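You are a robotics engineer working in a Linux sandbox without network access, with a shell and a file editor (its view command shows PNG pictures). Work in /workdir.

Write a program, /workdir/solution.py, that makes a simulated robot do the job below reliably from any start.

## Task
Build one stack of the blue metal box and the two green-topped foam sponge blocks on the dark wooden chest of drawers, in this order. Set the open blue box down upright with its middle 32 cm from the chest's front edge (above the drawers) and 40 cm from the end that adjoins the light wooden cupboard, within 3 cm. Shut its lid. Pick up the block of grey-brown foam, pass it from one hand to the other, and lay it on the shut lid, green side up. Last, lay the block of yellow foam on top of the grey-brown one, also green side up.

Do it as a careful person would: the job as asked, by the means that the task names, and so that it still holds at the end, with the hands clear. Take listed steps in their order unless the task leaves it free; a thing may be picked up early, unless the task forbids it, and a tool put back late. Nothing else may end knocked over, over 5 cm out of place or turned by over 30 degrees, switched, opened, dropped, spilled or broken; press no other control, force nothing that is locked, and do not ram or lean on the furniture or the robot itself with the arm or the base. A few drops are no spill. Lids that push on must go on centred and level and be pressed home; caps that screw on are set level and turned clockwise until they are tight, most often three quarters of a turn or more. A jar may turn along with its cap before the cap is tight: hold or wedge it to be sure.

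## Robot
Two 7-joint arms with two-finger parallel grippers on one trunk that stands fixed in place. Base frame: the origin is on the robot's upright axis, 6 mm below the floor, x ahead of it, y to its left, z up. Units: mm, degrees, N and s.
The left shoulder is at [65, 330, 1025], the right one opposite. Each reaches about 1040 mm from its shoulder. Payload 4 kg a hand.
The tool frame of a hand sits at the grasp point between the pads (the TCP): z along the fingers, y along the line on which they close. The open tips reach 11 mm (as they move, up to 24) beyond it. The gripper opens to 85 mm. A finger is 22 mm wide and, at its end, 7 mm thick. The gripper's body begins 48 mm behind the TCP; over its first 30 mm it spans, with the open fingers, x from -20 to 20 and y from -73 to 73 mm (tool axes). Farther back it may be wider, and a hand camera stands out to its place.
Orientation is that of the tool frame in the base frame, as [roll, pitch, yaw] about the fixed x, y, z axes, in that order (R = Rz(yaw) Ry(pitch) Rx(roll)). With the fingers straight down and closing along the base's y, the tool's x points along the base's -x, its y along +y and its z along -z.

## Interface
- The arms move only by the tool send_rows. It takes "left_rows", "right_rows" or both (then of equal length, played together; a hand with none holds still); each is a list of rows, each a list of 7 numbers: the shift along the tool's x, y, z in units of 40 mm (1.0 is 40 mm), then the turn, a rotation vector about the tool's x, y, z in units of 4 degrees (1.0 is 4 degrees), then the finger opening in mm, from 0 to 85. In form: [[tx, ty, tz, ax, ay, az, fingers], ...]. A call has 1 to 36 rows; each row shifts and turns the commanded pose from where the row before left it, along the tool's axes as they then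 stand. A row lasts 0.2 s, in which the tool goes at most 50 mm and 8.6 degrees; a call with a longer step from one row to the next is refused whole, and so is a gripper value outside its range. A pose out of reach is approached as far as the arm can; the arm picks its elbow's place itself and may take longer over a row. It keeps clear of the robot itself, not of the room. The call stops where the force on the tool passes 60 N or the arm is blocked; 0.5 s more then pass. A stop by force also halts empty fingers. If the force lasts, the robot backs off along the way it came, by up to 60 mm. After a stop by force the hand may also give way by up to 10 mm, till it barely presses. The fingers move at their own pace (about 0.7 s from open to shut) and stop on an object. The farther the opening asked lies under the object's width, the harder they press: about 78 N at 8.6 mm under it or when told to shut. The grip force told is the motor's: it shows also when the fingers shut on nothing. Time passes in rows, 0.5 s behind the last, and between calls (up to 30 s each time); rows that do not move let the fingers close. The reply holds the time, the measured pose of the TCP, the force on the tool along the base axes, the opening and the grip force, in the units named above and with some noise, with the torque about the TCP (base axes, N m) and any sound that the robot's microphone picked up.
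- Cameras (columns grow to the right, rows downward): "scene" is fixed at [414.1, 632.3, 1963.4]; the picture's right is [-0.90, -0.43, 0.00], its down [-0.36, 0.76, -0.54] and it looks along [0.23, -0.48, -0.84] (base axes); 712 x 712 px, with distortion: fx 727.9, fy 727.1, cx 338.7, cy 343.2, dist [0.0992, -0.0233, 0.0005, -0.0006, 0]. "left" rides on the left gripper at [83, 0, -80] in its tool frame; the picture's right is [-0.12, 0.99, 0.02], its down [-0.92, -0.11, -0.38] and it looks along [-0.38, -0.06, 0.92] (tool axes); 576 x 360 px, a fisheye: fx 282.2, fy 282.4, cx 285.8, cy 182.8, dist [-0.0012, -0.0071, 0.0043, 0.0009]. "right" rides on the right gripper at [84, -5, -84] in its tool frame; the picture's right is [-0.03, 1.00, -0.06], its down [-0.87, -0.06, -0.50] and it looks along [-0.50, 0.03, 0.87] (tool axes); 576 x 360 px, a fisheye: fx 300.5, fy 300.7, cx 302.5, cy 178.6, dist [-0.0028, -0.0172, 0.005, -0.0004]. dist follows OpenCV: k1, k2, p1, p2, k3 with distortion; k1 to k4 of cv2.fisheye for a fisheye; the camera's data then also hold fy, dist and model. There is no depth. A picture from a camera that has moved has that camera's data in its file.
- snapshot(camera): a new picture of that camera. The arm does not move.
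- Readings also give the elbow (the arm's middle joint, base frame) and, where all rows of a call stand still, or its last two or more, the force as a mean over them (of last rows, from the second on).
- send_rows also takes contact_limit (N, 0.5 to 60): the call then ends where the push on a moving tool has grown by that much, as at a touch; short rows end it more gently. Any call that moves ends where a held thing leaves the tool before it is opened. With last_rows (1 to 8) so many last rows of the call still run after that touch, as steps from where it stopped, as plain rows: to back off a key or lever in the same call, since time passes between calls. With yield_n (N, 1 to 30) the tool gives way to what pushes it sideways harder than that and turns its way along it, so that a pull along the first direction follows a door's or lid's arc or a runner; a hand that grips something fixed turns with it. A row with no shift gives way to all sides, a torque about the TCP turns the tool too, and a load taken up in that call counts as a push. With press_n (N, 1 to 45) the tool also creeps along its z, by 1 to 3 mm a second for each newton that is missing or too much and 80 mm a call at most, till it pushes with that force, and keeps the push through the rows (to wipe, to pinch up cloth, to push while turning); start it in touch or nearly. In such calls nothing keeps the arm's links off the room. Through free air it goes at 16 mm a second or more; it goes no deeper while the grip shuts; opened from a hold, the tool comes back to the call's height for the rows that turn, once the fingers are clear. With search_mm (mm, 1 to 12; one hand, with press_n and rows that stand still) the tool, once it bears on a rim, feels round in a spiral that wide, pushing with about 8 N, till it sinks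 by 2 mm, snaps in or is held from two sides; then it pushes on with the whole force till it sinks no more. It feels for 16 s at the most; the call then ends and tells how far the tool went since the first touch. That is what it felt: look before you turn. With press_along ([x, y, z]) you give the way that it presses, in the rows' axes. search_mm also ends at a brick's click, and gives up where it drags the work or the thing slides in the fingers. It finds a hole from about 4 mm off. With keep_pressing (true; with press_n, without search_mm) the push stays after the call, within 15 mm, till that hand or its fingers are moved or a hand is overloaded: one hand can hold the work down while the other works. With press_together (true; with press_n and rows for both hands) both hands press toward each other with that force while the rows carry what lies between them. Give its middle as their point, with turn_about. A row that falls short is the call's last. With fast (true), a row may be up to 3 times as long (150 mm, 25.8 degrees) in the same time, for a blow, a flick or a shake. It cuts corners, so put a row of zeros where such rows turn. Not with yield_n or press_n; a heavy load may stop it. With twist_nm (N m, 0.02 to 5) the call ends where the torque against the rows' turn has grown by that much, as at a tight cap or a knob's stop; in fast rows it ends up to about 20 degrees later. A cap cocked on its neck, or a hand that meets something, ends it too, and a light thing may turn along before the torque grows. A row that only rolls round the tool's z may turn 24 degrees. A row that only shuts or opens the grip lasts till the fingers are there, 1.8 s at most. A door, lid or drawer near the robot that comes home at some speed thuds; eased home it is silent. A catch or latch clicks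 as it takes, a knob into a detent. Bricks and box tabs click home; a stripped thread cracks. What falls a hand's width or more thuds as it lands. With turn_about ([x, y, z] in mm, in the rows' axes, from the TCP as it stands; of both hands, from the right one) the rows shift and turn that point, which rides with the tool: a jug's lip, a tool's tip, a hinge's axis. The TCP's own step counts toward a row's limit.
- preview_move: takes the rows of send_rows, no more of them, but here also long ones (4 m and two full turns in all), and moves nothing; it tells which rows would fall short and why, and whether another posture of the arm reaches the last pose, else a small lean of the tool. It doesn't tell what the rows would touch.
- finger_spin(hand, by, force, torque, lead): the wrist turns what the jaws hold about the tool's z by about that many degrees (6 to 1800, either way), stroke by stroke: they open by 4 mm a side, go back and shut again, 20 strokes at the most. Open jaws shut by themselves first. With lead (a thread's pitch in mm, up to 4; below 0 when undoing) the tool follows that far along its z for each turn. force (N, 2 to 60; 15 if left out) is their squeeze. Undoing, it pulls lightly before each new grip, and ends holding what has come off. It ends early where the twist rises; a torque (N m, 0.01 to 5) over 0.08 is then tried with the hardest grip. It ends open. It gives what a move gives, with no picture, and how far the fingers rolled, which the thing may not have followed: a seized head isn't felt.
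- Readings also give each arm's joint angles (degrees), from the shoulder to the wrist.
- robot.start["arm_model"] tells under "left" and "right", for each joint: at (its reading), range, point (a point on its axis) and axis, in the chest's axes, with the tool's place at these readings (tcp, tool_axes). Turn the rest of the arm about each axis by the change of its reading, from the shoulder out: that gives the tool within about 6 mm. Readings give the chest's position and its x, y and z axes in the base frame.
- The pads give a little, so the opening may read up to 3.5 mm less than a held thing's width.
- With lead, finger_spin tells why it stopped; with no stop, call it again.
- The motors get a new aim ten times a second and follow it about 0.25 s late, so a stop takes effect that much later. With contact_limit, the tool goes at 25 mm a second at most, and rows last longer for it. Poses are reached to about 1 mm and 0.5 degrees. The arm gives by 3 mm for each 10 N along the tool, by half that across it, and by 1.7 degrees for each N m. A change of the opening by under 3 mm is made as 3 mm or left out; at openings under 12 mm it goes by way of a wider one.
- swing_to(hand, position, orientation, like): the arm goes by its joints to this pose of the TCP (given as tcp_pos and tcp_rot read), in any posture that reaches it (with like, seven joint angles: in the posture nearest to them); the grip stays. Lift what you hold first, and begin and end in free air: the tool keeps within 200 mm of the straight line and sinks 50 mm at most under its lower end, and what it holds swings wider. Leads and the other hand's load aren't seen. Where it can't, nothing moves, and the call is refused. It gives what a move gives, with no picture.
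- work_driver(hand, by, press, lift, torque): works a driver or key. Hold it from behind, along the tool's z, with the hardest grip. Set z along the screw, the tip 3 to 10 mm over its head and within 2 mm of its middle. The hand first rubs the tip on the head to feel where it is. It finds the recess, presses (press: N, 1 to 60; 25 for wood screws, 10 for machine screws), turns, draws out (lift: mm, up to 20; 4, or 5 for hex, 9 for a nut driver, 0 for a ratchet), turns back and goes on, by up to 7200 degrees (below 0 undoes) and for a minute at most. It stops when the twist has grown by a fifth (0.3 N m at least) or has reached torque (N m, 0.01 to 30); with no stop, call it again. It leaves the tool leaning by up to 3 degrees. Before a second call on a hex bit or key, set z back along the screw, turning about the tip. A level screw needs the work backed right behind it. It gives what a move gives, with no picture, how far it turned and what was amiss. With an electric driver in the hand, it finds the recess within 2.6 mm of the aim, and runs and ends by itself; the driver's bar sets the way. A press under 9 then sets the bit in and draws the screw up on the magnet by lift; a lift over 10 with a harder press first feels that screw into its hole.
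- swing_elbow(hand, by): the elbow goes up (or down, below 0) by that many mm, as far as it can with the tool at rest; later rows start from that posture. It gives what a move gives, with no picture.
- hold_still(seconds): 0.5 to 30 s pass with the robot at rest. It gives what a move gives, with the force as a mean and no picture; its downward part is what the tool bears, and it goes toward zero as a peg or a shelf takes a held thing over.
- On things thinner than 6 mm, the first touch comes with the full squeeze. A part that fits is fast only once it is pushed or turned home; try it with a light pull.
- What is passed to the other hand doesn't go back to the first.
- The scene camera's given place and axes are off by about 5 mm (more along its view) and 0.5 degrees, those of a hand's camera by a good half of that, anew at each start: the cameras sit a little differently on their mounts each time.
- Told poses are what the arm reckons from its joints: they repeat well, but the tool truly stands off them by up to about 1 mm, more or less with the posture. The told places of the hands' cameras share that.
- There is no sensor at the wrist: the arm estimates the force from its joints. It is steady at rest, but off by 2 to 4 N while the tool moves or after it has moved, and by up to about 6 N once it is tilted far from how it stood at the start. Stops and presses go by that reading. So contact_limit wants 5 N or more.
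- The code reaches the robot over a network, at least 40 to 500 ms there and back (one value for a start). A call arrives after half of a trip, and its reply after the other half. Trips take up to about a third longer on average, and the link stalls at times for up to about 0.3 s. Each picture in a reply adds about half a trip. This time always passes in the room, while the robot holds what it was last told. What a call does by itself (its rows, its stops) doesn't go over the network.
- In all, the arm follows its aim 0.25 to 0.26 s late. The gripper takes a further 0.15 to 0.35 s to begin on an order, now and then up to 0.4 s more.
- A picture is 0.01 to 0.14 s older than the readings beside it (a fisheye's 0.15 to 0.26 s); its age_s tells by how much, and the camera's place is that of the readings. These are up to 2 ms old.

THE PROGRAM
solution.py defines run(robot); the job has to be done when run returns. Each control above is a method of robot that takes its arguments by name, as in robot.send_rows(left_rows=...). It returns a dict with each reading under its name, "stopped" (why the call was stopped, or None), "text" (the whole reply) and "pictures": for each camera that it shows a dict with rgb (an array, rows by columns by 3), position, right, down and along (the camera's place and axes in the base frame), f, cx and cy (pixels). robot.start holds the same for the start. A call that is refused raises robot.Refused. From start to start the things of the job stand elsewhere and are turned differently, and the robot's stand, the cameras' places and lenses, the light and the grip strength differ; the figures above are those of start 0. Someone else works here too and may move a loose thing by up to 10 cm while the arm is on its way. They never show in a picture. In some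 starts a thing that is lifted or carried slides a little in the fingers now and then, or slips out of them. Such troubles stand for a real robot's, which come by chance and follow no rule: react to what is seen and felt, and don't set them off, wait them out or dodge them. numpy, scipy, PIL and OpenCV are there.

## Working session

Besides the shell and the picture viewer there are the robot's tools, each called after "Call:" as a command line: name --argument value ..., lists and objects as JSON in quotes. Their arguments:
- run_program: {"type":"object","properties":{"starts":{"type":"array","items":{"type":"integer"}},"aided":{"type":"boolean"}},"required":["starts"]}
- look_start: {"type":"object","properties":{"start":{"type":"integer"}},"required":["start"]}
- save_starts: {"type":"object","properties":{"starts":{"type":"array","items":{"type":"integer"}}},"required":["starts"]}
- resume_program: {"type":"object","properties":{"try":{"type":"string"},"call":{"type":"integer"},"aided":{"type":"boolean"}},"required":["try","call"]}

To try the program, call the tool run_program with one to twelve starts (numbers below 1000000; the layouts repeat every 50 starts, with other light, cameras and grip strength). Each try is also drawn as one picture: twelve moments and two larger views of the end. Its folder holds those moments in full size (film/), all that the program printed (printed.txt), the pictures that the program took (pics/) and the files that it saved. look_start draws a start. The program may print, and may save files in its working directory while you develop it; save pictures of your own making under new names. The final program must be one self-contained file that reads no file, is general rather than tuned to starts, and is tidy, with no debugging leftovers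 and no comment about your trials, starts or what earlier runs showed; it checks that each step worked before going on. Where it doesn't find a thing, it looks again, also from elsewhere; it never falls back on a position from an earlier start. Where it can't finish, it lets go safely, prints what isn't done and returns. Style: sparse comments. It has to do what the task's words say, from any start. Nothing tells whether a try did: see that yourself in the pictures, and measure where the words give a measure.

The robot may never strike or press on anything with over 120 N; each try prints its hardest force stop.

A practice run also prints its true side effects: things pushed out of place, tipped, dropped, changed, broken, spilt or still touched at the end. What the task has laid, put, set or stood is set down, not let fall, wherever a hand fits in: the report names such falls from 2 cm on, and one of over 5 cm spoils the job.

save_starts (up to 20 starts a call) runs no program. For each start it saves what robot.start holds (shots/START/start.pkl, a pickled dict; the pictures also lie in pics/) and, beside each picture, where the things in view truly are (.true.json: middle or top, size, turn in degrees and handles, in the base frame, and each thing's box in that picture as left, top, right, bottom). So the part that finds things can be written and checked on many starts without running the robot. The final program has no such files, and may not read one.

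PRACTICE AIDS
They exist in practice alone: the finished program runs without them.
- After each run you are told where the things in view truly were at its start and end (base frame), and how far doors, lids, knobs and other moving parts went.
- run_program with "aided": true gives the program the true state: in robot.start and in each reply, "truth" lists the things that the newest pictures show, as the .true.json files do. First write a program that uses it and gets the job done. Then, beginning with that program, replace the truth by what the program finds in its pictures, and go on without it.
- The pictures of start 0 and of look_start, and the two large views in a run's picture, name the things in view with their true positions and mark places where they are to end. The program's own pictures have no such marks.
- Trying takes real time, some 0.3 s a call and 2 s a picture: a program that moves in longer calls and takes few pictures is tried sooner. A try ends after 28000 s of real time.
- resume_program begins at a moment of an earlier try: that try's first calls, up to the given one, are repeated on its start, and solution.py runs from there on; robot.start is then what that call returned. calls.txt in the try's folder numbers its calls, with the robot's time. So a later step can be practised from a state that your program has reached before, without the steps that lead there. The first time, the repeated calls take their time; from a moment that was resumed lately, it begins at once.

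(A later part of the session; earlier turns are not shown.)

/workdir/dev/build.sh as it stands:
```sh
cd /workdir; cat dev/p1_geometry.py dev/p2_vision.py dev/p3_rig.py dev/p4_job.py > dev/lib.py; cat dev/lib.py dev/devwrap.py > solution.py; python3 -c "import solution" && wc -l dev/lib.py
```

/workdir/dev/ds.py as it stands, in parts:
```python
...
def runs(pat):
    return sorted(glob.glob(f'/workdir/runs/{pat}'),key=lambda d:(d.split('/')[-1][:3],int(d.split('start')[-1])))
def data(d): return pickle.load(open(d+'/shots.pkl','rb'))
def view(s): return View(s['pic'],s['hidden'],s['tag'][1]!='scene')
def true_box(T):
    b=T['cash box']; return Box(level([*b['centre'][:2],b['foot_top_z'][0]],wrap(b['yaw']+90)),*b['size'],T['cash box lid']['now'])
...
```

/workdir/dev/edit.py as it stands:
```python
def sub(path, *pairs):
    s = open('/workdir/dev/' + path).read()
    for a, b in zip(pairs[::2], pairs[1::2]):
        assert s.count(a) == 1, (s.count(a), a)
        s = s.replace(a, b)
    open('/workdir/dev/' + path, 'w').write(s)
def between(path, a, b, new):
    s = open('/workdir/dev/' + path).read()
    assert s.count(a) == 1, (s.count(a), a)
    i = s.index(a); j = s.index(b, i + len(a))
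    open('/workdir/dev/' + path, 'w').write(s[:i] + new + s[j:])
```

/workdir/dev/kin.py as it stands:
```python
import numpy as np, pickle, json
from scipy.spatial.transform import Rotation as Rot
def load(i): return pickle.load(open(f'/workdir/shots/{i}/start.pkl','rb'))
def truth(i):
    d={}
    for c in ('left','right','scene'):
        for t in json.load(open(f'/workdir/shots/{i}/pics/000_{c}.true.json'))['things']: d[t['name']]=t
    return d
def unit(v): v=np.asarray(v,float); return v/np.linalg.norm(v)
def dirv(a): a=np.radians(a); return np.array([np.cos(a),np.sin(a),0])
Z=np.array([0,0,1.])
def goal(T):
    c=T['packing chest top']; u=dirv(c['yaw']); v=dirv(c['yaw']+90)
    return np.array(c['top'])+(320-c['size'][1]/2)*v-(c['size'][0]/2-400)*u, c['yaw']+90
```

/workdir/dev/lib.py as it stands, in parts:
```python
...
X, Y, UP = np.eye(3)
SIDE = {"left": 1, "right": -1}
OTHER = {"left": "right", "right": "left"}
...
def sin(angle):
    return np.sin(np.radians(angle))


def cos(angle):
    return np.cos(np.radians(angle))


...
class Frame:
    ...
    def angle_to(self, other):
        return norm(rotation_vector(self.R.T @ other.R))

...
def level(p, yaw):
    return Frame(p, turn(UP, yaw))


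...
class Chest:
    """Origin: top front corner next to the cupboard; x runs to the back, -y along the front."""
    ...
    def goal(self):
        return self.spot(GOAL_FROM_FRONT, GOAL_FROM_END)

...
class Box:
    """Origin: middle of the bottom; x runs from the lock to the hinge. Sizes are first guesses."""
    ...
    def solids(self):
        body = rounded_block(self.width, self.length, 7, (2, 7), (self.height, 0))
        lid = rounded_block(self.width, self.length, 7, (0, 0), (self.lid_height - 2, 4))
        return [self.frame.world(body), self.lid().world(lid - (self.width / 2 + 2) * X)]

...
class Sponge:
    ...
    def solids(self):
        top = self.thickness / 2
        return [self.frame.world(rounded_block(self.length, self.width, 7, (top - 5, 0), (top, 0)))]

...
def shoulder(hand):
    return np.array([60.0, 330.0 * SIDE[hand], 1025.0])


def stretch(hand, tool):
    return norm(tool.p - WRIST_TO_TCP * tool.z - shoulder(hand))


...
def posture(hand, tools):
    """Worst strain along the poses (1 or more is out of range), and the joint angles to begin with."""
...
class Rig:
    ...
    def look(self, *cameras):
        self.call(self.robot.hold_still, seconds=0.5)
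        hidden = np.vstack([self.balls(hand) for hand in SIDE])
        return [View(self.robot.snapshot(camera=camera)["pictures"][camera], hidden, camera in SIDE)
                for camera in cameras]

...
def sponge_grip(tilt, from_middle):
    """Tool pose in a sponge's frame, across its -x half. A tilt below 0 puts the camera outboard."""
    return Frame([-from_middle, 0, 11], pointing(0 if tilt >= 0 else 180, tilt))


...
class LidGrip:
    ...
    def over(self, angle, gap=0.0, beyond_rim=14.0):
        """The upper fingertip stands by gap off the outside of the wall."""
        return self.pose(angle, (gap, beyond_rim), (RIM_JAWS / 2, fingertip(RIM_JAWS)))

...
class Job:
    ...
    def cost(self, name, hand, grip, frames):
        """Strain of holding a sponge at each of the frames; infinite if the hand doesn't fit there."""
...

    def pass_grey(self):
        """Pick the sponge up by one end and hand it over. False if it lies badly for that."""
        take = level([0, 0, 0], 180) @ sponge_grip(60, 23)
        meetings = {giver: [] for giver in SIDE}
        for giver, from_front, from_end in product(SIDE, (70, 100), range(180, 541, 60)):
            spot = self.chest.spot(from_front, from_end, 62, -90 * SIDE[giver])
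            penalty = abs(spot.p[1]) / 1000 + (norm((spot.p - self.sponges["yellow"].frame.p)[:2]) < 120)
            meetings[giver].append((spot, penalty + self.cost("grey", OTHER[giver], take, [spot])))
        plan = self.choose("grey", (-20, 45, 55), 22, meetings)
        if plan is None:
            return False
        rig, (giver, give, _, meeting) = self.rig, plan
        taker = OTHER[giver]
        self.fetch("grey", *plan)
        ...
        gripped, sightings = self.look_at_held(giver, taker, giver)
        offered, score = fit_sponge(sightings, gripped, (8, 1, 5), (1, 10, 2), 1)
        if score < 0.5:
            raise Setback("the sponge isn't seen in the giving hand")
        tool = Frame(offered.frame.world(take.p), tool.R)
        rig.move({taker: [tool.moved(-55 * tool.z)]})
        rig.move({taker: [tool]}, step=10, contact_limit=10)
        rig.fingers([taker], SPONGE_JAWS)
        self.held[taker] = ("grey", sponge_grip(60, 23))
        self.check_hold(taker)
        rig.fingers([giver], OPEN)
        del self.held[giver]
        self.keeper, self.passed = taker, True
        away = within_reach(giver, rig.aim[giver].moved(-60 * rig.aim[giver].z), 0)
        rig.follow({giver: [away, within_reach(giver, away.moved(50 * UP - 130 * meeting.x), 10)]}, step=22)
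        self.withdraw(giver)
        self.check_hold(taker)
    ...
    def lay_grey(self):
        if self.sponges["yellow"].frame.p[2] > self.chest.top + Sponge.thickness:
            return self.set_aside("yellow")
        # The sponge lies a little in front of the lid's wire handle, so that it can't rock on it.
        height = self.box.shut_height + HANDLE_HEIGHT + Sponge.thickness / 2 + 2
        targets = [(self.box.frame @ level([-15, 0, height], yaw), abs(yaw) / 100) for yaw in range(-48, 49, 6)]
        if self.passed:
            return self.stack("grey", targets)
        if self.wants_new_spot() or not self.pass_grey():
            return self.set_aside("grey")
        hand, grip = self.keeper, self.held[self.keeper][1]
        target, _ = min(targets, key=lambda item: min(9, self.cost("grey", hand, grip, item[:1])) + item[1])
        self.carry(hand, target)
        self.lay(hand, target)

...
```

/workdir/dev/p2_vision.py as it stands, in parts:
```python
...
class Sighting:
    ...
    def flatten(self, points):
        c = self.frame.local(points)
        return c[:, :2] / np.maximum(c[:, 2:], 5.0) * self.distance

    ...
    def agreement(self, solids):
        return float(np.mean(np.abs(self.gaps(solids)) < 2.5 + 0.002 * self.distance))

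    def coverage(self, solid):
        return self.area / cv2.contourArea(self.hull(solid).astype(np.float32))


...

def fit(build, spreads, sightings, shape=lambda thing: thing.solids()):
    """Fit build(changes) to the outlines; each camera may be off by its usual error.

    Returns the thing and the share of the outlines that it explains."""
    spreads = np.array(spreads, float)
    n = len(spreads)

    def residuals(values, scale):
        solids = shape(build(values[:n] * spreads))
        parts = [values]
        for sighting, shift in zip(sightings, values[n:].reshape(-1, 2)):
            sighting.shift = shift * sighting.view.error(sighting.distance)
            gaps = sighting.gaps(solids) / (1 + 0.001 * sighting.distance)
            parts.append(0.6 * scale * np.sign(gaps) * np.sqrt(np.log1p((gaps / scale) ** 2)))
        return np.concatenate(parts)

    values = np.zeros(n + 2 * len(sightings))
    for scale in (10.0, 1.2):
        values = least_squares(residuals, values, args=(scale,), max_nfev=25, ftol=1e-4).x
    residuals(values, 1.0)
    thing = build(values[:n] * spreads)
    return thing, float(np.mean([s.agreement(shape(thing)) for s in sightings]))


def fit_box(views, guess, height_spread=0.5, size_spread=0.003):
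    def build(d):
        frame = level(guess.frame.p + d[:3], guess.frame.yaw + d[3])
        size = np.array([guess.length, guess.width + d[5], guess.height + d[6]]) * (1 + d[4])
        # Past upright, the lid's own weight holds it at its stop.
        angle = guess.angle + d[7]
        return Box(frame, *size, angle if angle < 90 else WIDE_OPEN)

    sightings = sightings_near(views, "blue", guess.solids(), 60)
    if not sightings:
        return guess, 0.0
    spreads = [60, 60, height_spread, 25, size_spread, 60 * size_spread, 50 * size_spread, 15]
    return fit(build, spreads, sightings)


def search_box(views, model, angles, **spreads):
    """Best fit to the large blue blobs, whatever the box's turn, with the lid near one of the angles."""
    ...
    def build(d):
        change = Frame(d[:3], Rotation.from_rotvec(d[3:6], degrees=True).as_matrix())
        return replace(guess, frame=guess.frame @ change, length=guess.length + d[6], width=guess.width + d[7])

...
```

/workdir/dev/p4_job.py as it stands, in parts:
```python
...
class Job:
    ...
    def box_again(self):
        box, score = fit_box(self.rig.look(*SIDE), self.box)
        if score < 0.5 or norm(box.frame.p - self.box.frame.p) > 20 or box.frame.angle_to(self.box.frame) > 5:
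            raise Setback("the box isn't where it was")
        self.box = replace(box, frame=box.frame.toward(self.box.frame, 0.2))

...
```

```bash
cd /workdir/dev && python3 - <<'E'
from edit import *
sub('p2_vision.py',
'''    def coverage(self, solid):''','''    def surrounds(self, solids):
        """Whether the outline goes round the middle of every solid."""
        hull = cv2.convexHull(self.outline.astype(np.float32))
        return all(cv2.pointPolygonTest(hull, self.flatten(solid).mean(axis=0).tolist(), False) > 0 for solid in solids)

    def coverage(self, solid):''',
'''    return fit(build, spreads, sightings)


def search_box''','''    box, score = fit(build, spreads, sightings)
    return box, score if any(sighting.surrounds(box.solids()) for sighting in sightings) else 0.0


def search_box''',
'''def fit(build, spreads, sightings, shape=lambda thing: thing.solids()):''','''def fit(build, spreads, sightings):''',
'''        solids = shape(build(values[:n] * spreads))''','''        solids = build(values[:n] * spreads).solids()''',
'''s.agreement(shape(thing))''','''s.agreement(thing.solids())''')
E
grep -n "shape=" p*.py; sh build.sh; python3 t14.py 014 015 017 018 019 023 027; python3 t13.py 014 015 017 018 019 023 027 | grep -v mean
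```

```text
1336 dev/lib.py
open 0 68
  min [  0.79 105.     0.44 -13.4    0.78 105.  ]
  mean [  0.85 105.     0.49  -2.5    0.86 105.  ]
  max [  0.93 105.     0.89 105.     0.94 105.  ]
shut 0 65
  min [  0.   105.     0.97  -0.37   0.    68.16]
  mean [  0.   105.     0.99   1.23   0.    82.76]
  max [  0.   105.     1.     2.28   0.   105.  ]
shut 1 67
  min [  0.   105.     0.93  -0.19   0.    71.95]
  mean [  0.   105.     0.96   1.06   0.    82.71]
  max [  0.   105.     0.98   1.98   0.   105.  ]
shut 2 53
  min [  0.   105.     0.87  -0.53   0.    75.32]
  mean [  0.   105.     0.95   0.66   0.    84.99]
  max [  0.   105.     0.98   1.97   0.   105.  ]
box_again open 0  55
  min [0.9  0.28 0.   0.   0.   0.3  0.   0.  ]
  max [1.   6.27 0.65 0.   0.   7.31 0.6  0.  ]
box_again open 0 low 21
  min [0.77 0.53 0.01 0.   0.77 0.86 0.04 0.  ]
  max [0.88 7.32 0.93 0.   0.91 7.46 1.21 0.  ]
measure 55
  min [ 0.78  0.82  0.01 -2.35  0.81  0.05  0.01 -1.97]
  max [0.95 8.26 0.76 3.28 0.97 7.45 0.86 3.46]
survey open 0  68
  min [0.78 1.02 0.01 0.   0.79 1.13 0.   0.  ]
  max [ 0.91 10.07  1.11  0.    0.93  9.49  1.21  0.  ]
survey shut 0  65
  min [ 0.92  0.45  0.01 -0.1   0.96  0.27  0.   -0.39]
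  max [ 0.97 12.06  0.95  2.7   1.   11.6   0.9   2.29]
survey shut 1  67
  min [ 0.67  1.    0.02 -0.04  0.92  0.26  0.01 -0.21]
  max [0.71 9.92 0.96 2.83 0.98 9.72 0.98 1.98]
survey shut 2  53
  min [ 0.53  0.98  0.01 -0.03  0.87  0.43  0.02 -0.53]
  max [ 0.72 22.05  0.84 35.74  0.98  9.92  0.79  1.97]
```

```bash
cd /workdir/dev && python3 - <<'E'
from edit import *
sub('p2_vision.py',
'''def fit_box(views, guess, height_spread=0.5, size_spread=0.003):''','''def fit_box(views, guess, height_spread=0.5, size_spread=0.003, in_full_view=True):''',
'''    return box, score if any(sighting.surrounds(box.solids()) for sighting in sightings) else 0.0
''','''    # The outline of a shut box also fits the lower part of an open one.
    if in_full_view and not any(sighting.surrounds(box.solids()) for sighting in sightings):
        return box, 0.0
    return box, score
''')
sub('p4_job.py','fit_box(self.rig.look(*SIDE), self.box)','fit_box(self.rig.look(*SIDE), self.box, in_full_view=False)')
E
sh build.sh
cat > t15.py <<'E'
# first survey from scratch
from ds import *
from multiprocessing import Pool
def one(d):
    S=data(d)['shots']
    if 'cash box' not in S[0]['truth']: return []
    tb=true_box(S[1]['truth']); t=time.time()
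    b,sc=search_box([view(s) for s in S[:2]],Box(level(shoulder("left") - 160 * UP, 0)),[105.,0,60],height_spread=60,size_spread=0.02)
    return [[sc,*(b.frame.p-tb.frame.p),b.frame.angle_to(tb.frame),b.angle,time.time()-t]]
if __name__=='__main__':
    A=np.array(sum(Pool(2).map(one,sum((runs(a+'*') for a in sys.argv[1:]),[])),[]))
    np.set_printoptions(precision=2); print(len(A)); print('  min',A.min(0)); print('  mean',A.mean(0)); print('  max',A.max(0))
E
python3 t15.py 014 015 017 018 019 023 027
```

```text
1339 dev/lib.py
55
  min [  0.8  -16.   -13.12 -11.65   0.02 105.     0.09]
  mean [  0.87  -2.03   0.49   2.66   0.32 105.     0.31]
  max [  0.92   7.17   6.21  29.72   0.87 105.     1.56]
```

```bash
cd /workdir/dev && cat t11.py
```

```text
# random layouts: run the whole plan sequence with a fake fetch; python t11.py N [module]
import os; os.environ['OMP_NUM_THREADS']='1'
import sys,time,importlib
L=importlib.import_module(sys.argv[2] if len(sys.argv)>2 else 'lib'); globals().update({k:v for k,v in vars(L).items() if not k.startswith('__')})
from kin import load
from multiprocessing import Pool
np.set_printoptions(precision=0,suppress=True)
class R: Refused=ValueError
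class Stop(Exception): pass
def one(seed):
    rng=np.random.default_rng(seed); U=rng.uniform; R.start=load(seed%35); j=Job(R)
    yaw=U(-7,8); d,l=U(498,520),U(930,968)
    j.chest=Chest(level([U(735,855),np.clip(-140+12*yaw+U(-90,110),-275,40),U(838,890)],yaw)@Frame([-d/2-6,l/2+6,0]))
    j.box=Box(j.chest.goal,angle=0)
    while True:
        j.sponges={n:Sponge(j.chest.spot(U(25,140),U(*r),16.5,U(0,180))) for n,r in (('grey',(330,835)),('yellow',(50,380)))}
        if clearance(j.sponges['grey'].balls(),j.sponges['yellow'].blocks())>15: break
    desc=[j.chest.frame.p,round(yaw)]+[(j.chest.frame.local(s.frame.p)[:2],round(wrap(s.frame.yaw,180))) for s in j.sponges.values()]
    got=[]; out={}
    def f(name,hand,grip,start,target):
        tool=start@grip; hv=within_reach(hand,tool.moved(80*UP-45*tool.z),0)
        got.append((name,hand,target,posture(hand,[j.gate(hand,hv),hv,tool,*j.carry_path(name,hand,grip,start,target),target@grip])[0])); raise Stop
    j.fetch=f; t0=time.time(); worst=0
    for n,step in (('grey',j.lay_grey),('yellow',j.lay_yellow)):
        out[n]='loop'
        for k in range(5):
            try: step()
            except Setback: out[n]='dead'; break
            except Stop:
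                name,hand,target,strain=got[-1]; worst=max(worst,strain)
                if hasattr(j,'grips_tried'): j.grips_tried.clear()
                if name=='grey': j.keeper=hand
                if target.p[2]-j.chest.top>30: out[n]=k; break
                j.sponges[name].frame=level([*target.p[:2]+U(-4,4,2),j.chest.top+16.5],target.yaw+U(-2,2))
        if n=='grey':
            j.keeper=hand=OTHER[j.keeper or 'right']; j.passed=True; grip=sponge_grip(60,23)
            T=[(j.box.frame@level([-15,0,108],a),abs(a)/100) for a in range(-48,49,6)]
            c,t=min(((min(9,j.cost('grey',hand,grip,[t]))+p,t) for t,p in T),key=lambda x:x[0])
            out['put']='bad' if c>=9 else 0
            j.sponges['grey'].frame=level(t.p+[U(-10,4),U(-8,8),-4],t.yaw+U(-4,4))
    return seed,out,worst,time.time()-t0,desc
if __name__=='__main__':
    Rz=Pool(2).map(one,range(int(sys.argv[1])),4)
    print(sorted(Counter((k,str(v)) for r in Rz for k,v in r[1].items()).items()))
    print('path strain pct 50/90/95/99',np.percentile([min(r[2],9) for r in Rz],[50,90,95,99]).round(2).tolist(),'>0.9:',sum(r[2]>0.9 for r in Rz),'time max',round(max(r[3] for r in Rz),1))
    for r in [r for r in Rz if any(isinstance(v,str) for v in r[1].values()) or r[2]>1][:int(os.environ.get('N',6))]: print(r[0],r[1],round(r[2],2),*r[4])
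```

Call:
run_program --starts '[43,44,46]'

```text
start 43: the program ran to its end; ended at 275 s after 120 calls; force stops 0; side effects: none; picture: runs/028_start43/film.png
truly, at the start (base frame, mm): cash box middle [803.0, 99.0, 887.0], turned -100.0 degrees; packing chest top top [813.0, -205.0, 861.0], turned -93.0 degrees; cash box lid middle [930.0, 76.0, 995.0], turned to 105.0 degrees (shut 0.0, open 105.0); grimy old sponge middle [613.0, -288.0, 877.0]; sponge middle [654.0, 70.0, 877.0]
truly, at the end (base frame, mm): cash box middle [882.0, -129.0, 887.0], turned -94.0 degrees; packing chest top top [813.0, -205.0, 861.0], turned -93.0 degrees; cash box lid middle [879.0, -129.0, 936.0], turned to -0.0 degrees (shut 0.0, open 105.0); grimy old sponge middle [863.0, -124.0, 964.0]; sponge middle [854.0, -124.0, 995.0]; desk fan vanes middle [841.0, -511.0, 1127.0], turned to 0.0 degrees (shut 0.0, open 180.0)
truly, parts that move: cash box lid turns from 0 (shut) to 105 (open) degrees: 105 at the start, -0 to 105 on the way, -0 at the end; cash box lock turns from 0 (shut) to 90 (open) degrees: 0 at the start, 0 to 0 on the way, -0 at the end; desk fan vanes turns from 0 (shut) to 180 (open) degrees: 0 at the start, 0 to 0 on the way, 0 at the end; desk fan speed dial turns from 0 (shut) to 120 (open) degrees: 0 at the start, 0 to 0 on the way, 0 at the end; top left packing chest drawer slides from 0 (shut) to 413 (open) mm: 0 at the start, 0 to 0 on the way, 0 at the end; top right packing chest drawer slides from 0 (shut) to 413 (open) mm: 0 at the start, 0 to 0 on the way, 0 at the end; second right packing chest drawer slides from 0 (shut) to 413 (open) mm: 0 at the start, 0 to 0 on the way, 0 at the end; second left packing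 chest drawer slides from 0 (shut) to 413 (open) mm: 0 at the start, 0 to 0 on the way, 0 at the end
Done: the stack stands at its place.

start 44: the program ran to its end; ended at 305 s after 141 calls; force stops 0; side effects: none; picture: runs/028_start44/film.png
truly, at the start (base frame, mm): cash box middle [828.0, 126.0, 903.0], turned -77.0 degrees; packing chest top top [752.0, -197.0, 876.0], turned -96.0 degrees; cash box lid middle [956.0, 155.0, 1012.0], turned to 105.0 degrees (shut 0.0, open 105.0); grimy old sponge middle [523.0, -430.0, 893.0]; sponge middle [574.0, -32.0, 893.0]
truly, at the end (base frame, mm): cash box middle [824.0, -113.0, 903.0], turned -96.0 degrees; packing chest top top [752.0, -197.0, 876.0], turned -96.0 degrees; cash box lid middle [821.0, -113.0, 954.0], turned to -0.0 degrees (shut 0.0, open 105.0); grimy old sponge middle [805.0, -105.0, 982.0]; sponge middle [795.0, -105.0, 1013.0]; desk fan vanes middle [771.0, -512.0, 1136.0], turned to 0.0 degrees (shut 0.0, open 180.0)
truly, parts that move: cash box lid turns from 0 (shut) to 105 (open) degrees: 105 at the start, -0 to 105 on the way, -0 at the end; desk fan vanes turns from 0 (shut) to 180 (open) degrees: 0 at the start, 0 to 0 on the way, 0 at the end; cash box lock turns from 0 (shut) to 90 (open) degrees: -0 at the start, -0 to -0 on the way, -0 at the end; desk fan speed dial turns from 0 (shut) to 120 (open) degrees: 0 at the start, 0 to 0 on the way, 0 at the end; top left packing chest drawer slides from 0 (shut) to 419 (open) mm: 0 at the start, 0 to 0 on the way, 0 at the end; top right packing chest drawer slides from 0 (shut) to 419 (open) mm: 0 at the start, 0 to 0 on the way, 0 at the end; second right packing chest drawer slides from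 0 (shut) to 419 (open) mm: 0 at the start, 0 to 0 on the way, 0 at the end; second left packing chest drawer slides from 0 (shut) to 419 (open) mm: 0 at the start, 0 to 0 on the way, 0 at the end
Done: the stack stands at its place.

start 46: the program ran to its end; ended at 347 s after 140 calls; force stops 0; side effects: none; picture: runs/028_start46/film.png
truly, at the start (base frame, mm): cash box middle [765.0, 245.0, 892.0], turned -98.0 degrees; packing chest top top [793.0, -69.0, 865.0], turned -88.0 degrees; cash box lid middle [895.0, 228.0, 1001.0], turned to 105.0 degrees (shut 0.0, open 105.0); grimy old sponge middle [583.0, -133.0, 882.0]; sponge middle [580.0, 254.0, 882.0]
truly, at the end (base frame, mm): cash box middle [851.0, 13.0, 892.0], turned -87.0 degrees; packing chest top top [793.0, -69.0, 865.0], turned -88.0 degrees; cash box lid middle [849.0, 12.0, 943.0], turned to -0.0 degrees (shut 0.0, open 105.0); grimy old sponge middle [825.0, 7.0, 970.0]; sponge middle [819.0, 7.0, 1002.0]
truly, parts that move: cash box lid turns from 0 (shut) to 105 (open) degrees: 105 at the start, -0 to 105 on the way, -0 at the end; cash box lock turns from 0 (shut) to 90 (open) degrees: -0 at the start, -0 to -0 on the way, -0 at the end; desk fan vanes turns from 0 (shut) to 180 (open) degrees: 0 at the start, 0 to 0 on the way, 0 at the end; desk fan speed dial turns from 0 (shut) to 120 (open) degrees: 0 at the start, 0 to 0 on the way, 0 at the end; top left packing chest drawer slides from 0 (shut) to 413 (open) mm: 0 at the start, 0 to 0 on the way, 0 at the end; second left packing chest drawer slides from 0 (shut) to 413 (open) mm: 0 at the start, 0 to 0 on the way, 0 at the end; top right packing chest drawer slides from 0 (shut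) to 413 (open) mm: 0 at the start, 0 to 0 on the way, 0 at the end; second right packing chest drawer slides from 0 (shut) to 413 (open) mm: 0 at the start, 0 to 0 on the way, 0 at the end
Done: the stack stands at its place.
```

```bash
cd /workdir/dev && cp lib.py good_028.py && python3 - <<'E'
from edit import *
sub('p4_job.py',
'''    def pass_grey(self):
        """Pick the sponge up by one end and hand it over. False if it lies badly for that."""
        take = level([0, 0, 0], 180) @ sponge_grip(60, 23)
        meetings = {giver: [] for giver in SIDE}
        for giver, from_front, from_end in product(SIDE, (70, 100), range(180, 541, 60)):
''','''    def pass_grey(self, targets):
        """Pick the sponge up by one end and pass it to a hand that reaches a target. False if it lies badly."""
        grip = sponge_grip(60, 23)
        take = level([0, 0, 0], 180) @ grip
        givers = [OTHER[hand] for hand in SIDE
                  if any(self.cost("grey", hand, grip, [target]) < np.inf for target, _ in targets)]
        meetings = {giver: [] for giver in SIDE}
        for giver, from_front, from_end in product(givers or SIDE, (70, 100), range(180, 541, 60)):
''',
'''self.held[taker] = ("grey", sponge_grip(60, 23))''','''self.held[taker] = ("grey", grip)''',
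'not self.pass_grey():','not self.pass_grey(targets):')
E
sh build.sh; time python3 t11.py 400
```

```text
1342 dev/lib.py
[(('grey', '0'), 390), (('grey', '1'), 7), (('grey', 'loop'), 3), (('put', '0'), 397), (('put', 'bad'), 3), (('yellow', '0'), 383), (('yellow', '1'), 17)]
path strain pct 50/90/95/99 [0.3, 0.55, 0.59, 0.71] >0.9: 0 time max 2.7
44 {'grey': 'loop', 'put': 'bad', 'yellow': 0} 0.25 [638. 240. 883.] -5 (array([  44., -501.]), -63) (array([  96., -365.]), 69)
53 {'grey': 'loop', 'put': 'bad', 'yellow': 0} 0.18 [643. 230. 873.] -7 (array([ 119., -679.]), -7) (array([ 113., -146.]), 47)
126 {'grey': 'loop', 'put': 'bad', 'yellow': 0} 0.19 [646. 226. 843.] -7 (array([ 119., -805.]), 89) (array([  39., -307.]), 12)
real	1m41.319s
user	3m18.895s
sys	0m0.637s
```

```bash
cd /workdir/dev && python3 - <<'E'
from lib import *
for p,yaw in (([638,240,883],-5),([643,230,873],-7),([646,226,843],-7)):
    c=Chest(level(p,yaw)); g=sponge_grip(60,23)
    print([(a,round(stretch('left',c.goal@level([-15,0,108],a)@g)),round(posture('left',[c.goal@level([-15,0,108],a)@g])[0],2)) for a in (-48,-36,-24,-12,0)])
E
```

```text
[(-48, 741, inf), (-36, 718, 0.29), (-24, 713, 0.23), (-12, 725, inf), (0, 753, inf)]
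[(-48, 742, inf), (-36, 719, 0.3), (-24, 713, 0.23), (-12, 724, inf), (0, 751, inf)]
[(-48, 742, inf), (-36, 719, 0.3), (-24, 713, 0.23), (-12, 724, inf), (0, 752, inf)]
```

```bash
cd /workdir/dev && python3 - <<'E'
from edit import *
sub('p4_job.py',
'''    def pass_grey(self, targets):
        """Pick the sponge up by one end and pass it to a hand that reaches a target. False if it lies badly."""
        grip = sponge_grip(60, 23)
        take = level([0, 0, 0], 180) @ grip
        givers = [OTHER[hand] for hand in SIDE
                  if any(self.cost("grey", hand, grip, [target]) < np.inf for target, _ in targets)]
        meetings = {giver: [] for giver in SIDE}
        for giver, from_front, from_end in product(givers or SIDE, (70, 100), range(180, 541, 60)):
''','''    def pass_grey(self):
        """Pick the sponge up by one end and hand it over. False if it lies badly for that."""
        grip = sponge_grip(60, 23)
        take = level([0, 0, 0], 180) @ grip
        meetings = {giver: [] for giver in SIDE}
        for giver, from_front, from_end in product(SIDE, (70, 100), range(180, 541, 60)):
''',
'not self.pass_grey(targets):','not self.pass_grey():',
'''        target, _ = min(targets, key=lambda item: min(9, self.cost("grey", hand, grip, item[:1])) + item[1])
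''','''        target, _ = min(targets, key=lambda item: (self.cost("grey", hand, grip, item[:1]) + item[1],
                                                   stretch(hand, item[0] @ grip)))
''')
E
sh build.sh; diff good_028.py lib.py; awk 'length>120{print FILENAME": "FNR}' lib.py; python3 -m pyflakes lib.py 2>&1 | head; python3 - <<'E'
import ast,re
s=open('/workdir/dev/lib.py').read(); t=ast.parse(s)
names=[n.name for n in ast.walk(t) if isinstance(n,(ast.FunctionDef,ast.ClassDef))]+[x.id for n in t.body if isinstance(n,ast.Assign) for x in ast.walk(n.targets[0]) if isinstance(x,ast.Name)]+[a.asname or a.name for n in t.body if isinstance(n,(ast.Import,ast.ImportFrom)) for a in n.names]
print('unused',[n for n in names if len(re.findall(r'\b'+n+r'\b',s))<2])
E
grep -n "#" lib.py | cut -c1-150
```

```text
1341 dev/lib.py
1244c1244,1245
<         take = level([0, 0, 0], 180) @ sponge_grip(60, 23)
---
>         grip = sponge_grip(60, 23)
>         take = level([0, 0, 0], 180) @ grip
1267c1268
<         self.held[taker] = ("grey", sponge_grip(60, 23))
---
>         self.held[taker] = ("grey", grip)
1289c1290,1291
<         target, _ = min(targets, key=lambda item: min(9, self.cost("grey", hand, grip, item[:1])) + item[1])
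---
>         target, _ = min(targets, key=lambda item: (self.cost("grey", hand, grip, item[:1]) + item[1],
>                                                    stretch(hand, item[0] @ grip)))
python3.13: No module named pyflakes
unused ['run', '__matmul__']
29:# ---------------------------------------------------------------- geometry
205:# ---------------------------------------------------------------- seeing
283:        # The outer walls mirror the wood, so they are only a little bluer than their surroundings.
393:        # Past upright, the lid's own weight holds it at its stop.
402:    # The outline of a shut box also fits the lower part of an open one.
507:# ---------------------------------------------------------------- the arms
709:# ---------------------------------------------------------------- the job
788:    # -------- getting about
826:    # -------- looking
945:    # -------- the box
968:        # A box that only one hand reaches is first slid toward its place.
1044:        # Past upright the push has a level share that would shift the box, so it is eased there.
1090:    # -------- the sponges
1282:        # The sponge lies a little in front of the lid's wire handle, so that it can't rock on it.
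1301:    # -------- the whole
```

```bash
cd /workdir && cp dev/lib.py solution.py && cp dev/lib.py dev/good_029.py && python3 -c "import solution" && grep -c "open(\|pickle\|truth" solution.py; python3 -c "
import random; random.seed(5); L=list(range(50)); random.shuffle(L); S=[random.randrange(2000,19999)*50+l for l in L]
for k in range(0,50,10): print(S[k:k+10])"
```

```text
0
[727861, 589518, 135309, 691787, 779778, 371926, 338742, 532246, 206748, 643738]
[593721, 105545, 653649, 208181, 607827, 682235, 601467, 887670, 617364, 402719]
[888404, 874202, 388575, 193362, 519743, 137455, 685958, 762363, 129632, 999586]
[786200, 699984, 716606, 114874, 841940, 176580, 396423, 421957, 295010, 503153]
[857265, 664229, 939651, 681283, 959691, 511094, 858322, 277047, 701766, 584739]
```

Call:
run_program --starts '[727861,589518,135309,691787,779778,371926,338742,532246,206748,643738]'

```text
start 727861: the program ran to its end; ended at 264 s after 120 calls; force stops 0; side effects: none; picture: runs/029_start727861/film.png
truly, at the start (base frame, mm): cash box middle [818.0, 156.0, 880.0], turned -88.0 degrees; packing chest top top [775.0, -145.0, 854.0], turned -93.0 degrees; cash box lid middle [947.0, 160.0, 987.0], turned to 105.0 degrees (shut 0.0, open 105.0); grimy old sponge middle [560.0, -109.0, 870.0]; sponge middle [603.0, 59.0, 870.0]
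truly, at the end (base frame, mm): cash box middle [841.0, -68.0, 880.0], turned -93.0 degrees; packing chest top top [775.0, -145.0, 854.0], turned -93.0 degrees; cash box lid middle [838.0, -68.0, 929.0], turned to -0.0 degrees (shut 0.0, open 105.0); grimy old sponge middle [823.0, -66.0, 957.0]; sponge middle [825.0, -61.0, 989.0]; desk fan vanes middle [795.0, -446.0, 1140.0], turned to 0.0 degrees (shut 0.0, open 180.0)
truly, parts that move: cash box lid turns from 0 (shut) to 105 (open) degrees: 105 at the start, -0 to 105 on the way, -0 at the end; desk fan vanes turns from 0 (shut) to 180 (open) degrees: 0 at the start, 0 to 0 on the way, 0 at the end; cash box lock turns from 0 (shut) to 90 (open) degrees: 0 at the start, 0 to 0 on the way, -0 at the end; desk fan speed dial turns from 0 (shut) to 120 (open) degrees: 0 at the start, 0 to 0 on the way, 0 at the end; top right packing chest drawer slides from 0 (shut) to 413 (open) mm: 0 at the start, 0 to 0 on the way, 0 at the end; second right packing chest drawer slides from 0 (shut) to 413 (open) mm: 0 at the start, 0 to 0 on the way, 0 at the end; top left packing chest drawer slides from 0 (shut) to 413 (open) mm: 0 at the start, 0 to 0 on the way, 0 at the end; second left packing chest drawer slides from 0 (shut) to 413 (open) mm: 0 at the start, 0 to 0 on the way, 0 at the end
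Done: the stack stands at its place.

start 589518: the program ran to its end; ended at 242 s after 120 calls; force stops 0; side effects: none; picture: runs/029_start589518/film.png
truly, at the start (base frame, mm): cash box middle [802.0, 57.0, 889.0], turned -96.0 degrees; packing chest top top [778.0, -270.0, 863.0], turned -96.0 degrees; cash box lid middle [930.0, 42.0, 996.0], turned to 105.0 degrees (shut 0.0, open 105.0); grimy old sponge middle [628.0, -182.0, 879.0]; sponge middle [599.0, 133.0, 879.0]
truly, at the end (base frame, mm): cash box middle [851.0, -196.0, 889.0], turned -98.0 degrees; packing chest top top [778.0, -270.0, 863.0], turned -96.0 degrees; cash box lid middle [848.0, -196.0, 939.0], turned to -0.0 degrees (shut 0.0, open 105.0); grimy old sponge middle [835.0, -193.0, 968.0]; sponge middle [833.0, -196.0, 1000.0]
truly, parts that move: cash box lid turns from 0 (shut) to 105 (open) degrees: 105 at the start, -0 to 105 on the way, -0 at the end; cash box lock turns from 0 (shut) to 90 (open) degrees: -0 at the start, -0 to -0 on the way, -0 at the end; desk fan vanes turns from 0 (shut) to 180 (open) degrees: 0 at the start, 0 to 0 on the way, 0 at the end; desk fan speed dial turns from 0 (shut) to 120 (open) degrees: 0 at the start, 0 to 0 on the way, 0 at the end; top left packing chest drawer slides from 0 (shut) to 413 (open) mm: 0 at the start, 0 to 0 on the way, 0 at the end; top right packing chest drawer slides from 0 (shut) to 413 (open) mm: 0 at the start, 0 to 0 on the way, 0 at the end; second left packing chest drawer slides from 0 (shut) to 413 (open) mm: 0 at the start, 0 to 0 on the way, 0 at the end; second right packing chest drawer slides from 0 (shut) to 413 (open) mm: 0 at the start, 0 to 0 on the way, 0 at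 the end
Done: the stack stands at its place.

start 135309: the program ran to its end; ended at 270 s after 120 calls; force stops 0; side effects: none; picture: runs/029_start135309/film.png
truly, at the start (base frame, mm): cash box middle [777.0, 214.0, 882.0], turned -91.0 degrees; packing chest top top [789.0, -81.0, 855.0], turned -91.0 degrees; cash box lid middle [907.0, 213.0, 990.0], turned to 105.0 degrees (shut 0.0, open 105.0); grimy old sponge middle [590.0, -271.0, 871.0]; sponge middle [598.0, 347.0, 871.0]
truly, at the end (base frame, mm): cash box middle [852.0, 3.0, 882.0], turned -90.0 degrees; packing chest top top [789.0, -81.0, 855.0], turned -91.0 degrees; cash box lid middle [850.0, 3.0, 932.0], turned to -0.0 degrees (shut 0.0, open 105.0); grimy old sponge middle [830.0, 7.0, 960.0]; sponge middle [833.0, 6.0, 993.0]; desk fan vanes middle [823.0, -383.0, 1135.0], turned to 0.0 degrees (shut 0.0, open 180.0)
truly, parts that move: cash box lid turns from 0 (shut) to 105 (open) degrees: 105 at the start, -0 to 105 on the way, -0 at the end; desk fan vanes turns from 0 (shut) to 180 (open) degrees: 0 at the start, 0 to 0 on the way, 0 at the end; cash box lock turns from 0 (shut) to 90 (open) degrees: -0 at the start, -0 to -0 on the way, -0 at the end; desk fan speed dial turns from 0 (shut) to 120 (open) degrees: 0 at the start, 0 to 0 on the way, 0 at the end; top left packing chest drawer slides from 0 (shut) to 413 (open) mm: 0 at the start, 0 to 0 on the way, 0 at the end; top right packing chest drawer slides from 0 (shut) to 413 (open) mm: 0 at the start, 0 to 0 on the way, 0 at the end; second left packing chest drawer slides from 0 (shut) to 413 (open) mm: 0 at the start, 0 to 0 on the way, 0 at the end; second right packing chest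 drawer slides from 0 (shut) to 413 (open) mm: 0 at the start, 0 to 0 on the way, 0 at the end
Done: the stack stands at its place.

start 691787: the program ran to its end; ended at 257 s after 120 calls; force stops 0; side effects: none; picture: runs/029_start691787/film.png
truly, at the start (base frame, mm): cash box middle [839.0, 130.0, 879.0], turned -81.0 degrees; packing chest top top [806.0, -203.0, 853.0], turned -88.0 degrees; cash box lid middle [966.0, 150.0, 985.0], turned to 105.0 degrees (shut 0.0, open 105.0); grimy old sponge middle [592.0, -222.0, 869.0]; sponge middle [618.0, -97.0, 869.0]
truly, at the end (base frame, mm): cash box middle [864.0, -118.0, 879.0], turned -88.0 degrees; packing chest top top [806.0, -203.0, 853.0], turned -88.0 degrees; cash box lid middle [861.0, -118.0, 928.0], turned to -0.0 degrees (shut 0.0, open 105.0); grimy old sponge middle [845.0, -118.0, 955.0]; sponge middle [835.0, -113.0, 986.0]
truly, parts that move: cash box lid turns from 0 (shut) to 105 (open) degrees: 105 at the start, -0 to 105 on the way, -0 at the end; cash box lock turns from 0 (shut) to 90 (open) degrees: -0 at the start, -0 to -0 on the way, -0 at the end; desk fan vanes turns from 0 (shut) to 180 (open) degrees: 0 at the start, 0 to 0 on the way, 0 at the end; desk fan speed dial turns from 0 (shut) to 120 (open) degrees: 0 at the start, 0 to 0 on the way, 0 at the end; top left packing chest drawer slides from 0 (shut) to 413 (open) mm: 0 at the start, 0 to 0 on the way, 0 at the end; top right packing chest drawer slides from 0 (shut) to 413 (open) mm: 0 at the start, 0 to 0 on the way, 0 at the end; second left packing chest drawer slides from 0 (shut) to 413 (open) mm: 0 at the start, 0 to 0 on the way, 0 at the end; second right packing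 chest drawer slides from 0 (shut) to 413 (open) mm: 0 at the start, 0 to 0 on the way, 0 at the end
Done: the stack stands at its place.

start 779778: the program ran to its end; ended at 266 s after 120 calls; force stops 0; side effects: none; picture: runs/029_start779778/film.png
truly, at the start (base frame, mm): cash box middle [783.0, 206.0, 880.0], turned -78.0 degrees; packing chest top top [809.0, -93.0, 853.0], turned -84.0 degrees; cash box lid middle [906.0, 232.0, 984.0], turned to 105.0 degrees (shut 0.0, open 105.0); grimy old sponge middle [601.0, -277.0, 869.0]; sponge middle [604.0, 91.0, 869.0]
truly, at the end (base frame, mm): cash box middle [864.0, -15.0, 880.0], turned -84.0 degrees; packing chest top top [809.0, -93.0, 853.0], turned -84.0 degrees; cash box lid middle [862.0, -15.0, 929.0], turned to -0.0 degrees (shut 0.0, open 105.0); grimy old sponge middle [844.0, -19.0, 956.0]; sponge middle [838.0, -17.0, 987.0]
truly, parts that move: cash box lid turns from 0 (shut) to 105 (open) degrees: 105 at the start, -0 to 105 on the way, -0 at the end; cash box lock turns from 0 (shut) to 90 (open) degrees: -0 at the start, -0 to -0 on the way, -0 at the end; desk fan vanes turns from 0 (shut) to 180 (open) degrees: -0 at the start, -0 to -0 on the way, -0 at the end; desk fan speed dial turns from 0 (shut) to 120 (open) degrees: 0 at the start, 0 to 0 on the way, 0 at the end; top left packing chest drawer slides from 0 (shut) to 406 (open) mm: 0 at the start, 0 to 0 on the way, 0 at the end; top right packing chest drawer slides from 0 (shut) to 406 (open) mm: 0 at the start, 0 to 0 on the way, 0 at the end; second right packing chest drawer slides from 0 (shut) to 406 (open) mm: 0 at the start, 0 to 0 on the way, 0 at the end; second left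 packing chest drawer slides from 0 (shut) to 406 (open) mm: 0 at the start, 0 to 0 on the way, 0 at the end
Done: the stack stands at its place.

start 371926: the program ran to its end; ended at 282 s after 120 calls; force stops 0; side effects: none; picture: runs/029_start371926/film.png
truly, at the start (base frame, mm): cash box middle [818.0, 143.0, 876.0], turned -83.0 degrees; packing chest top top [831.0, -169.0, 850.0], turned -89.0 degrees; cash box lid middle [945.0, 158.0, 983.0], turned to 105.0 degrees (shut 0.0, open 105.0); grimy old sponge middle [647.0, -365.0, 866.0]; sponge middle [640.0, -33.0, 866.0]
truly, at the end (base frame, mm): cash box middle [896.0, -91.0, 876.0], turned -89.0 degrees; packing chest top top [831.0, -169.0, 850.0], turned -89.0 degrees; cash box lid middle [894.0, -91.0, 925.0], turned to -0.0 degrees (shut 0.0, open 105.0); grimy old sponge middle [880.0, -91.0, 953.0]; sponge middle [877.0, -90.0, 984.0]
truly, parts that move: cash box lid turns from 0 (shut) to 105 (open) degrees: 105 at the start, -0 to 105 on the way, -0 at the end; cash box lock turns from 0 (shut) to 90 (open) degrees: -0 at the start, -0 to -0 on the way, -0 at the end; desk fan vanes turns from 0 (shut) to 180 (open) degrees: 0 at the start, 0 to 0 on the way, 0 at the end; desk fan speed dial turns from 0 (shut) to 120 (open) degrees: 0 at the start, 0 to 0 on the way, 0 at the end; top left packing chest drawer slides from 0 (shut) to 405 (open) mm: 0 at the start, 0 to 0 on the way, 0 at the end; top right packing chest drawer slides from 0 (shut) to 405 (open) mm: 0 at the start, 0 to 0 on the way, 0 at the end; second right packing chest drawer slides from 0 (shut) to 405 (open) mm: 0 at the start, 0 to 0 on the way, 0 at the end; second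 left packing chest drawer slides from 0 (shut) to 405 (open) mm: 0 at the start, 0 to 0 on the way, 0 at the end
Done: the stack stands at its place.

start 338742: the program ran to its end; ended at 300 s after 134 calls; force stops 0; side effects: none; picture: runs/029_start338742/film.png
truly, at the start (base frame, mm): cash box middle [730.0, 261.0, 895.0], turned -83.0 degrees; packing chest top top [788.0, -42.0, 869.0], turned -84.0 degrees; cash box lid middle [859.0, 277.0, 1003.0], turned to 105.0 degrees (shut 0.0, open 105.0); grimy old sponge middle [614.0, -273.0, 886.0]; sponge middle [558.0, 367.0, 886.0]; small brass cash box key middle [628.0, 247.0, 902.0], turned 7.0 degrees
truly, at the end (base frame, mm): cash box middle [844.0, 47.0, 895.0], turned -84.0 degrees; packing chest top top [788.0, -42.0, 869.0], turned -84.0 degrees; cash box lid middle [841.0, 47.0, 945.0], turned to -0.0 degrees (shut 0.0, open 105.0); grimy old sponge middle [823.0, 47.0, 972.0]; sponge middle [822.0, 47.0, 1004.0]
truly, parts that move: cash box lid turns from 0 (shut) to 105 (open) degrees: 105 at the start, -0 to 105 on the way, -0 at the end; cash box lock turns from 0 (shut) to 90 (open) degrees: -0 at the start, -0 to -0 on the way, -0 at the end; desk fan vanes turns from 0 (shut) to 180 (open) degrees: 0 at the start, 0 to 0 on the way, 0 at the end; desk fan speed dial turns from 0 (shut) to 120 (open) degrees: 0 at the start, 0 to 0 on the way, 0 at the end; top left packing chest drawer slides from 0 (shut) to 413 (open) mm: 0 at the start, 0 to 0 on the way, 0 at the end; second left packing chest drawer slides from 0 (shut) to 413 (open) mm: 0 at the start, 0 to 0 on the way, 0 at the end; top right packing chest drawer slides from 0 (shut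) to 413 (open) mm: 0 at the start, 0 to 0 on the way, 0 at the end; second right packing chest drawer slides from 0 (shut) to 413 (open) mm: 0 at the start, 0 to 0 on the way, 0 at the end
Setback: the way planned is out of reach
Done: the stack stands at its place.

start 532246: the program ran to its end; ended at 325 s after 140 calls; force stops 0; side effects: none; picture: runs/029_start532246/film.png
truly, at the start (base frame, mm): cash box middle [765.0, 245.0, 892.0], turned -98.0 degrees; packing chest top top [793.0, -69.0, 865.0], turned -88.0 degrees; cash box lid middle [895.0, 228.0, 1001.0], turned to 105.0 degrees (shut 0.0, open 105.0); grimy old sponge middle [583.0, -133.0, 882.0]; sponge middle [580.0, 254.0, 882.0]
truly, at the end (base frame, mm): cash box middle [851.0, 17.0, 892.0], turned -87.0 degrees; packing chest top top [793.0, -69.0, 865.0], turned -88.0 degrees; cash box lid middle [849.0, 17.0, 943.0], turned to -0.0 degrees (shut 0.0, open 105.0); grimy old sponge middle [837.0, 25.0, 972.0]; sponge middle [831.0, 18.0, 1003.0]
truly, parts that move: cash box lid turns from 0 (shut) to 105 (open) degrees: 105 at the start, -0 to 105 on the way, -0 at the end; cash box lock turns from 0 (shut) to 90 (open) degrees: -0 at the start, -0 to -0 on the way, -0 at the end; desk fan vanes turns from 0 (shut) to 180 (open) degrees: 0 at the start, 0 to 0 on the way, 0 at the end; desk fan speed dial turns from 0 (shut) to 120 (open) degrees: 0 at the start, 0 to 0 on the way, 0 at the end; top left packing chest drawer slides from 0 (shut) to 413 (open) mm: 0 at the start, 0 to 0 on the way, 0 at the end; second left packing chest drawer slides from 0 (shut) to 413 (open) mm: 0 at the start, 0 to 0 on the way, 0 at the end; top right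 packing chest drawer slides from 0 (shut) to 413 (open) mm: 0 at the start, 0 to 0 on the way, 0 at the end; second right packing chest drawer slides from 0 (shut) to 413 (open) mm: 0 at the start, 0 to 0 on the way, 0 at the end
Done: the stack stands at its place.

start 206748: the program ran to its end; ended at 281 s after 120 calls; force stops 0; side effects: none; picture: runs/029_start206748/film.png
truly, at the start (base frame, mm): cash box middle [785.0, 150.0, 880.0], turned -98.0 degrees; packing chest top top [812.0, -134.0, 853.0], turned -90.0 degrees; cash box lid middle [916.0, 131.0, 989.0], turned to 105.0 degrees (shut 0.0, open 105.0); grimy old sponge middle [603.0, -280.0, 869.0]; sponge middle [604.0, 79.0, 869.0]
truly, at the end (base frame, mm): cash box middle [872.0, -50.0, 880.0], turned -91.0 degrees; packing chest top top [812.0, -134.0, 853.0], turned -90.0 degrees; cash box lid middle [869.0, -49.0, 930.0], turned to -0.0 degrees (shut 0.0, open 105.0); grimy old sponge middle [852.0, -39.0, 957.0]; sponge middle [851.0, -40.0, 989.0]
truly, parts that move: cash box lid turns from 0 (shut) to 105 (open) degrees: 105 at the start, -0 to 105 on the way, -0 at the end; cash box lock turns from 0 (shut) to 90 (open) degrees: -0 at the start, -0 to -0 on the way, -0 at the end; desk fan vanes turns from 0 (shut) to 180 (open) degrees: 0 at the start, 0 to 0 on the way, 0 at the end; desk fan speed dial turns from 0 (shut) to 120 (open) degrees: 0 at the start, 0 to 0 on the way, 0 at the end; top left packing chest drawer slides from 0 (shut) to 413 (open) mm: 0 at the start, 0 to 0 on the way, 0 at the end; top right packing chest drawer slides from 0 (shut) to 413 (open) mm: 0 at the start, 0 to 0 on the way, 0 at the end; second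 left packing chest drawer slides from 0 (shut) to 413 (open) mm: 0 at the start, 0 to 0 on the way, 0 at the end; second right packing chest drawer slides from 0 (shut) to 413 (open) mm: 0 at the start, 0 to 0 on the way, 0 at the end
Done: the stack stands at its place.

start 643738: the program ran to its end; ended at 241 s after 120 calls; force stops 0; side effects: none; picture: runs/029_start643738/film.png
truly, at the start (base frame, mm): cash box middle [811.0, 89.0, 883.0], turned -104.0 degrees; packing chest top top [798.0, -204.0, 857.0], turned -90.0 degrees; cash box lid middle [937.0, 59.0, 990.0], turned to 105.0 degrees (shut 0.0, open 105.0); grimy old sponge middle [645.0, -343.0, 873.0]; sponge middle [624.0, 49.0, 873.0]
truly, at the end (base frame, mm): cash box middle [861.0, -126.0, 883.0], turned -91.0 degrees; packing chest top top [798.0, -204.0, 857.0], turned -90.0 degrees; cash box lid middle [859.0, -126.0, 932.0], turned to -0.0 degrees (shut 0.0, open 105.0); grimy old sponge middle [843.0, -129.0, 960.0]; sponge middle [840.0, -132.0, 992.0]
truly, parts that move: cash box lid turns from 0 (shut) to 105 (open) degrees: 105 at the start, -0 to 105 on the way, -0 at the end; cash box lock turns from 0 (shut) to 90 (open) degrees: 0 at the start, 0 to 0 on the way, -0 at the end; desk fan vanes turns from 0 (shut) to 180 (open) degrees: 0 at the start, 0 to 0 on the way, 0 at the end; desk fan speed dial turns from 0 (shut) to 120 (open) degrees: 0 at the start, 0 to 0 on the way, 0 at the end; top left packing chest drawer slides from 0 (shut) to 413 (open) mm: 0 at the start, 0 to 0 on the way, 0 at the end; top right packing chest drawer slides from 0 (shut) to 413 (open) mm: 0 at the start, 0 to 0 on the way, 0 at the end;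 second left packing chest drawer slides from 0 (shut) to 413 (open) mm: 0 at the start, 0 to 0 on the way, 0 at the end; second right packing chest drawer slides from 0 (shut) to 413 (open) mm: 0 at the start, 0 to 0 on the way, 0 at the end
Done: the stack stands at its place.
```

```bash
cd /workdir && cat > dev/measure.py <<'E'
import numpy as np,sys
for l in sys.stdin:
    s,bx,by,cx,cy,t,r=map(float,l.split()); a=np.radians(t+90); f=np.array([np.cos(a),np.sin(a)]); g=np.array([-f[1],f[0]])
    d=np.array([bx-cx,by-cy]); e=np.array([d@f-np.interp(r,[405,421],[65,55]),d@g-np.interp(r,[405,421],[71,89])]); print(int(s),round(np.hypot(*e),1),end='; ')
E
python3 dev/measure.py <<'E'
727861 841 -68 775 -145 -93 413
589518 851 -196 778 -270 -96 413
135309 852 3 789 -81 -91 413
691787 864 -118 806 -203 -88 413
779778 864 -15 809 -93 -84 406
371926 896 -91 831 -169 -89 405
338742 844 47 788 -42 -84 413
532246 851 17 793 -69 -88 413
206748 872 -50 812 -134 -90 413
643738 861 -126 798 -204 -90 413
E
echo; ls runs/029_start338742 runs/029_start338742/film; grep -n -i "preview" runs/029_start338742/calls.txt | cut -c1-130; python3 -c "
from PIL import Image; print(Image.open('runs/029_start338742/film.png').size)"
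```

```text
727861 1.9; 589518 5.0; 135309 5.3; 691787 3.1; 779778 1.6; 371926 6.0; 338742 5.7; 532246 4.0; 206748 4.0; 643738 3.6; 
runs/029_start338742:
calls.txt
film
film.png
pics
printed.txt
solution.py

runs/029_start338742/film:
00_0s.png
01_30s.png
02_47s.png
03_65s.png
04_83s.png
05_99s.png
06_128s.png
07_159s.png
08_194s.png
09_231s.png
10_269s.png
11_300s.png
23:23 61.5 s preview_move
45:45 106.2 s preview_move
67:67 159.6 s preview_move
77:77 183.8 s preview_move
102:102 241.5 s preview_move
116:116 266.9 s preview_move
(1280, 1000)
```

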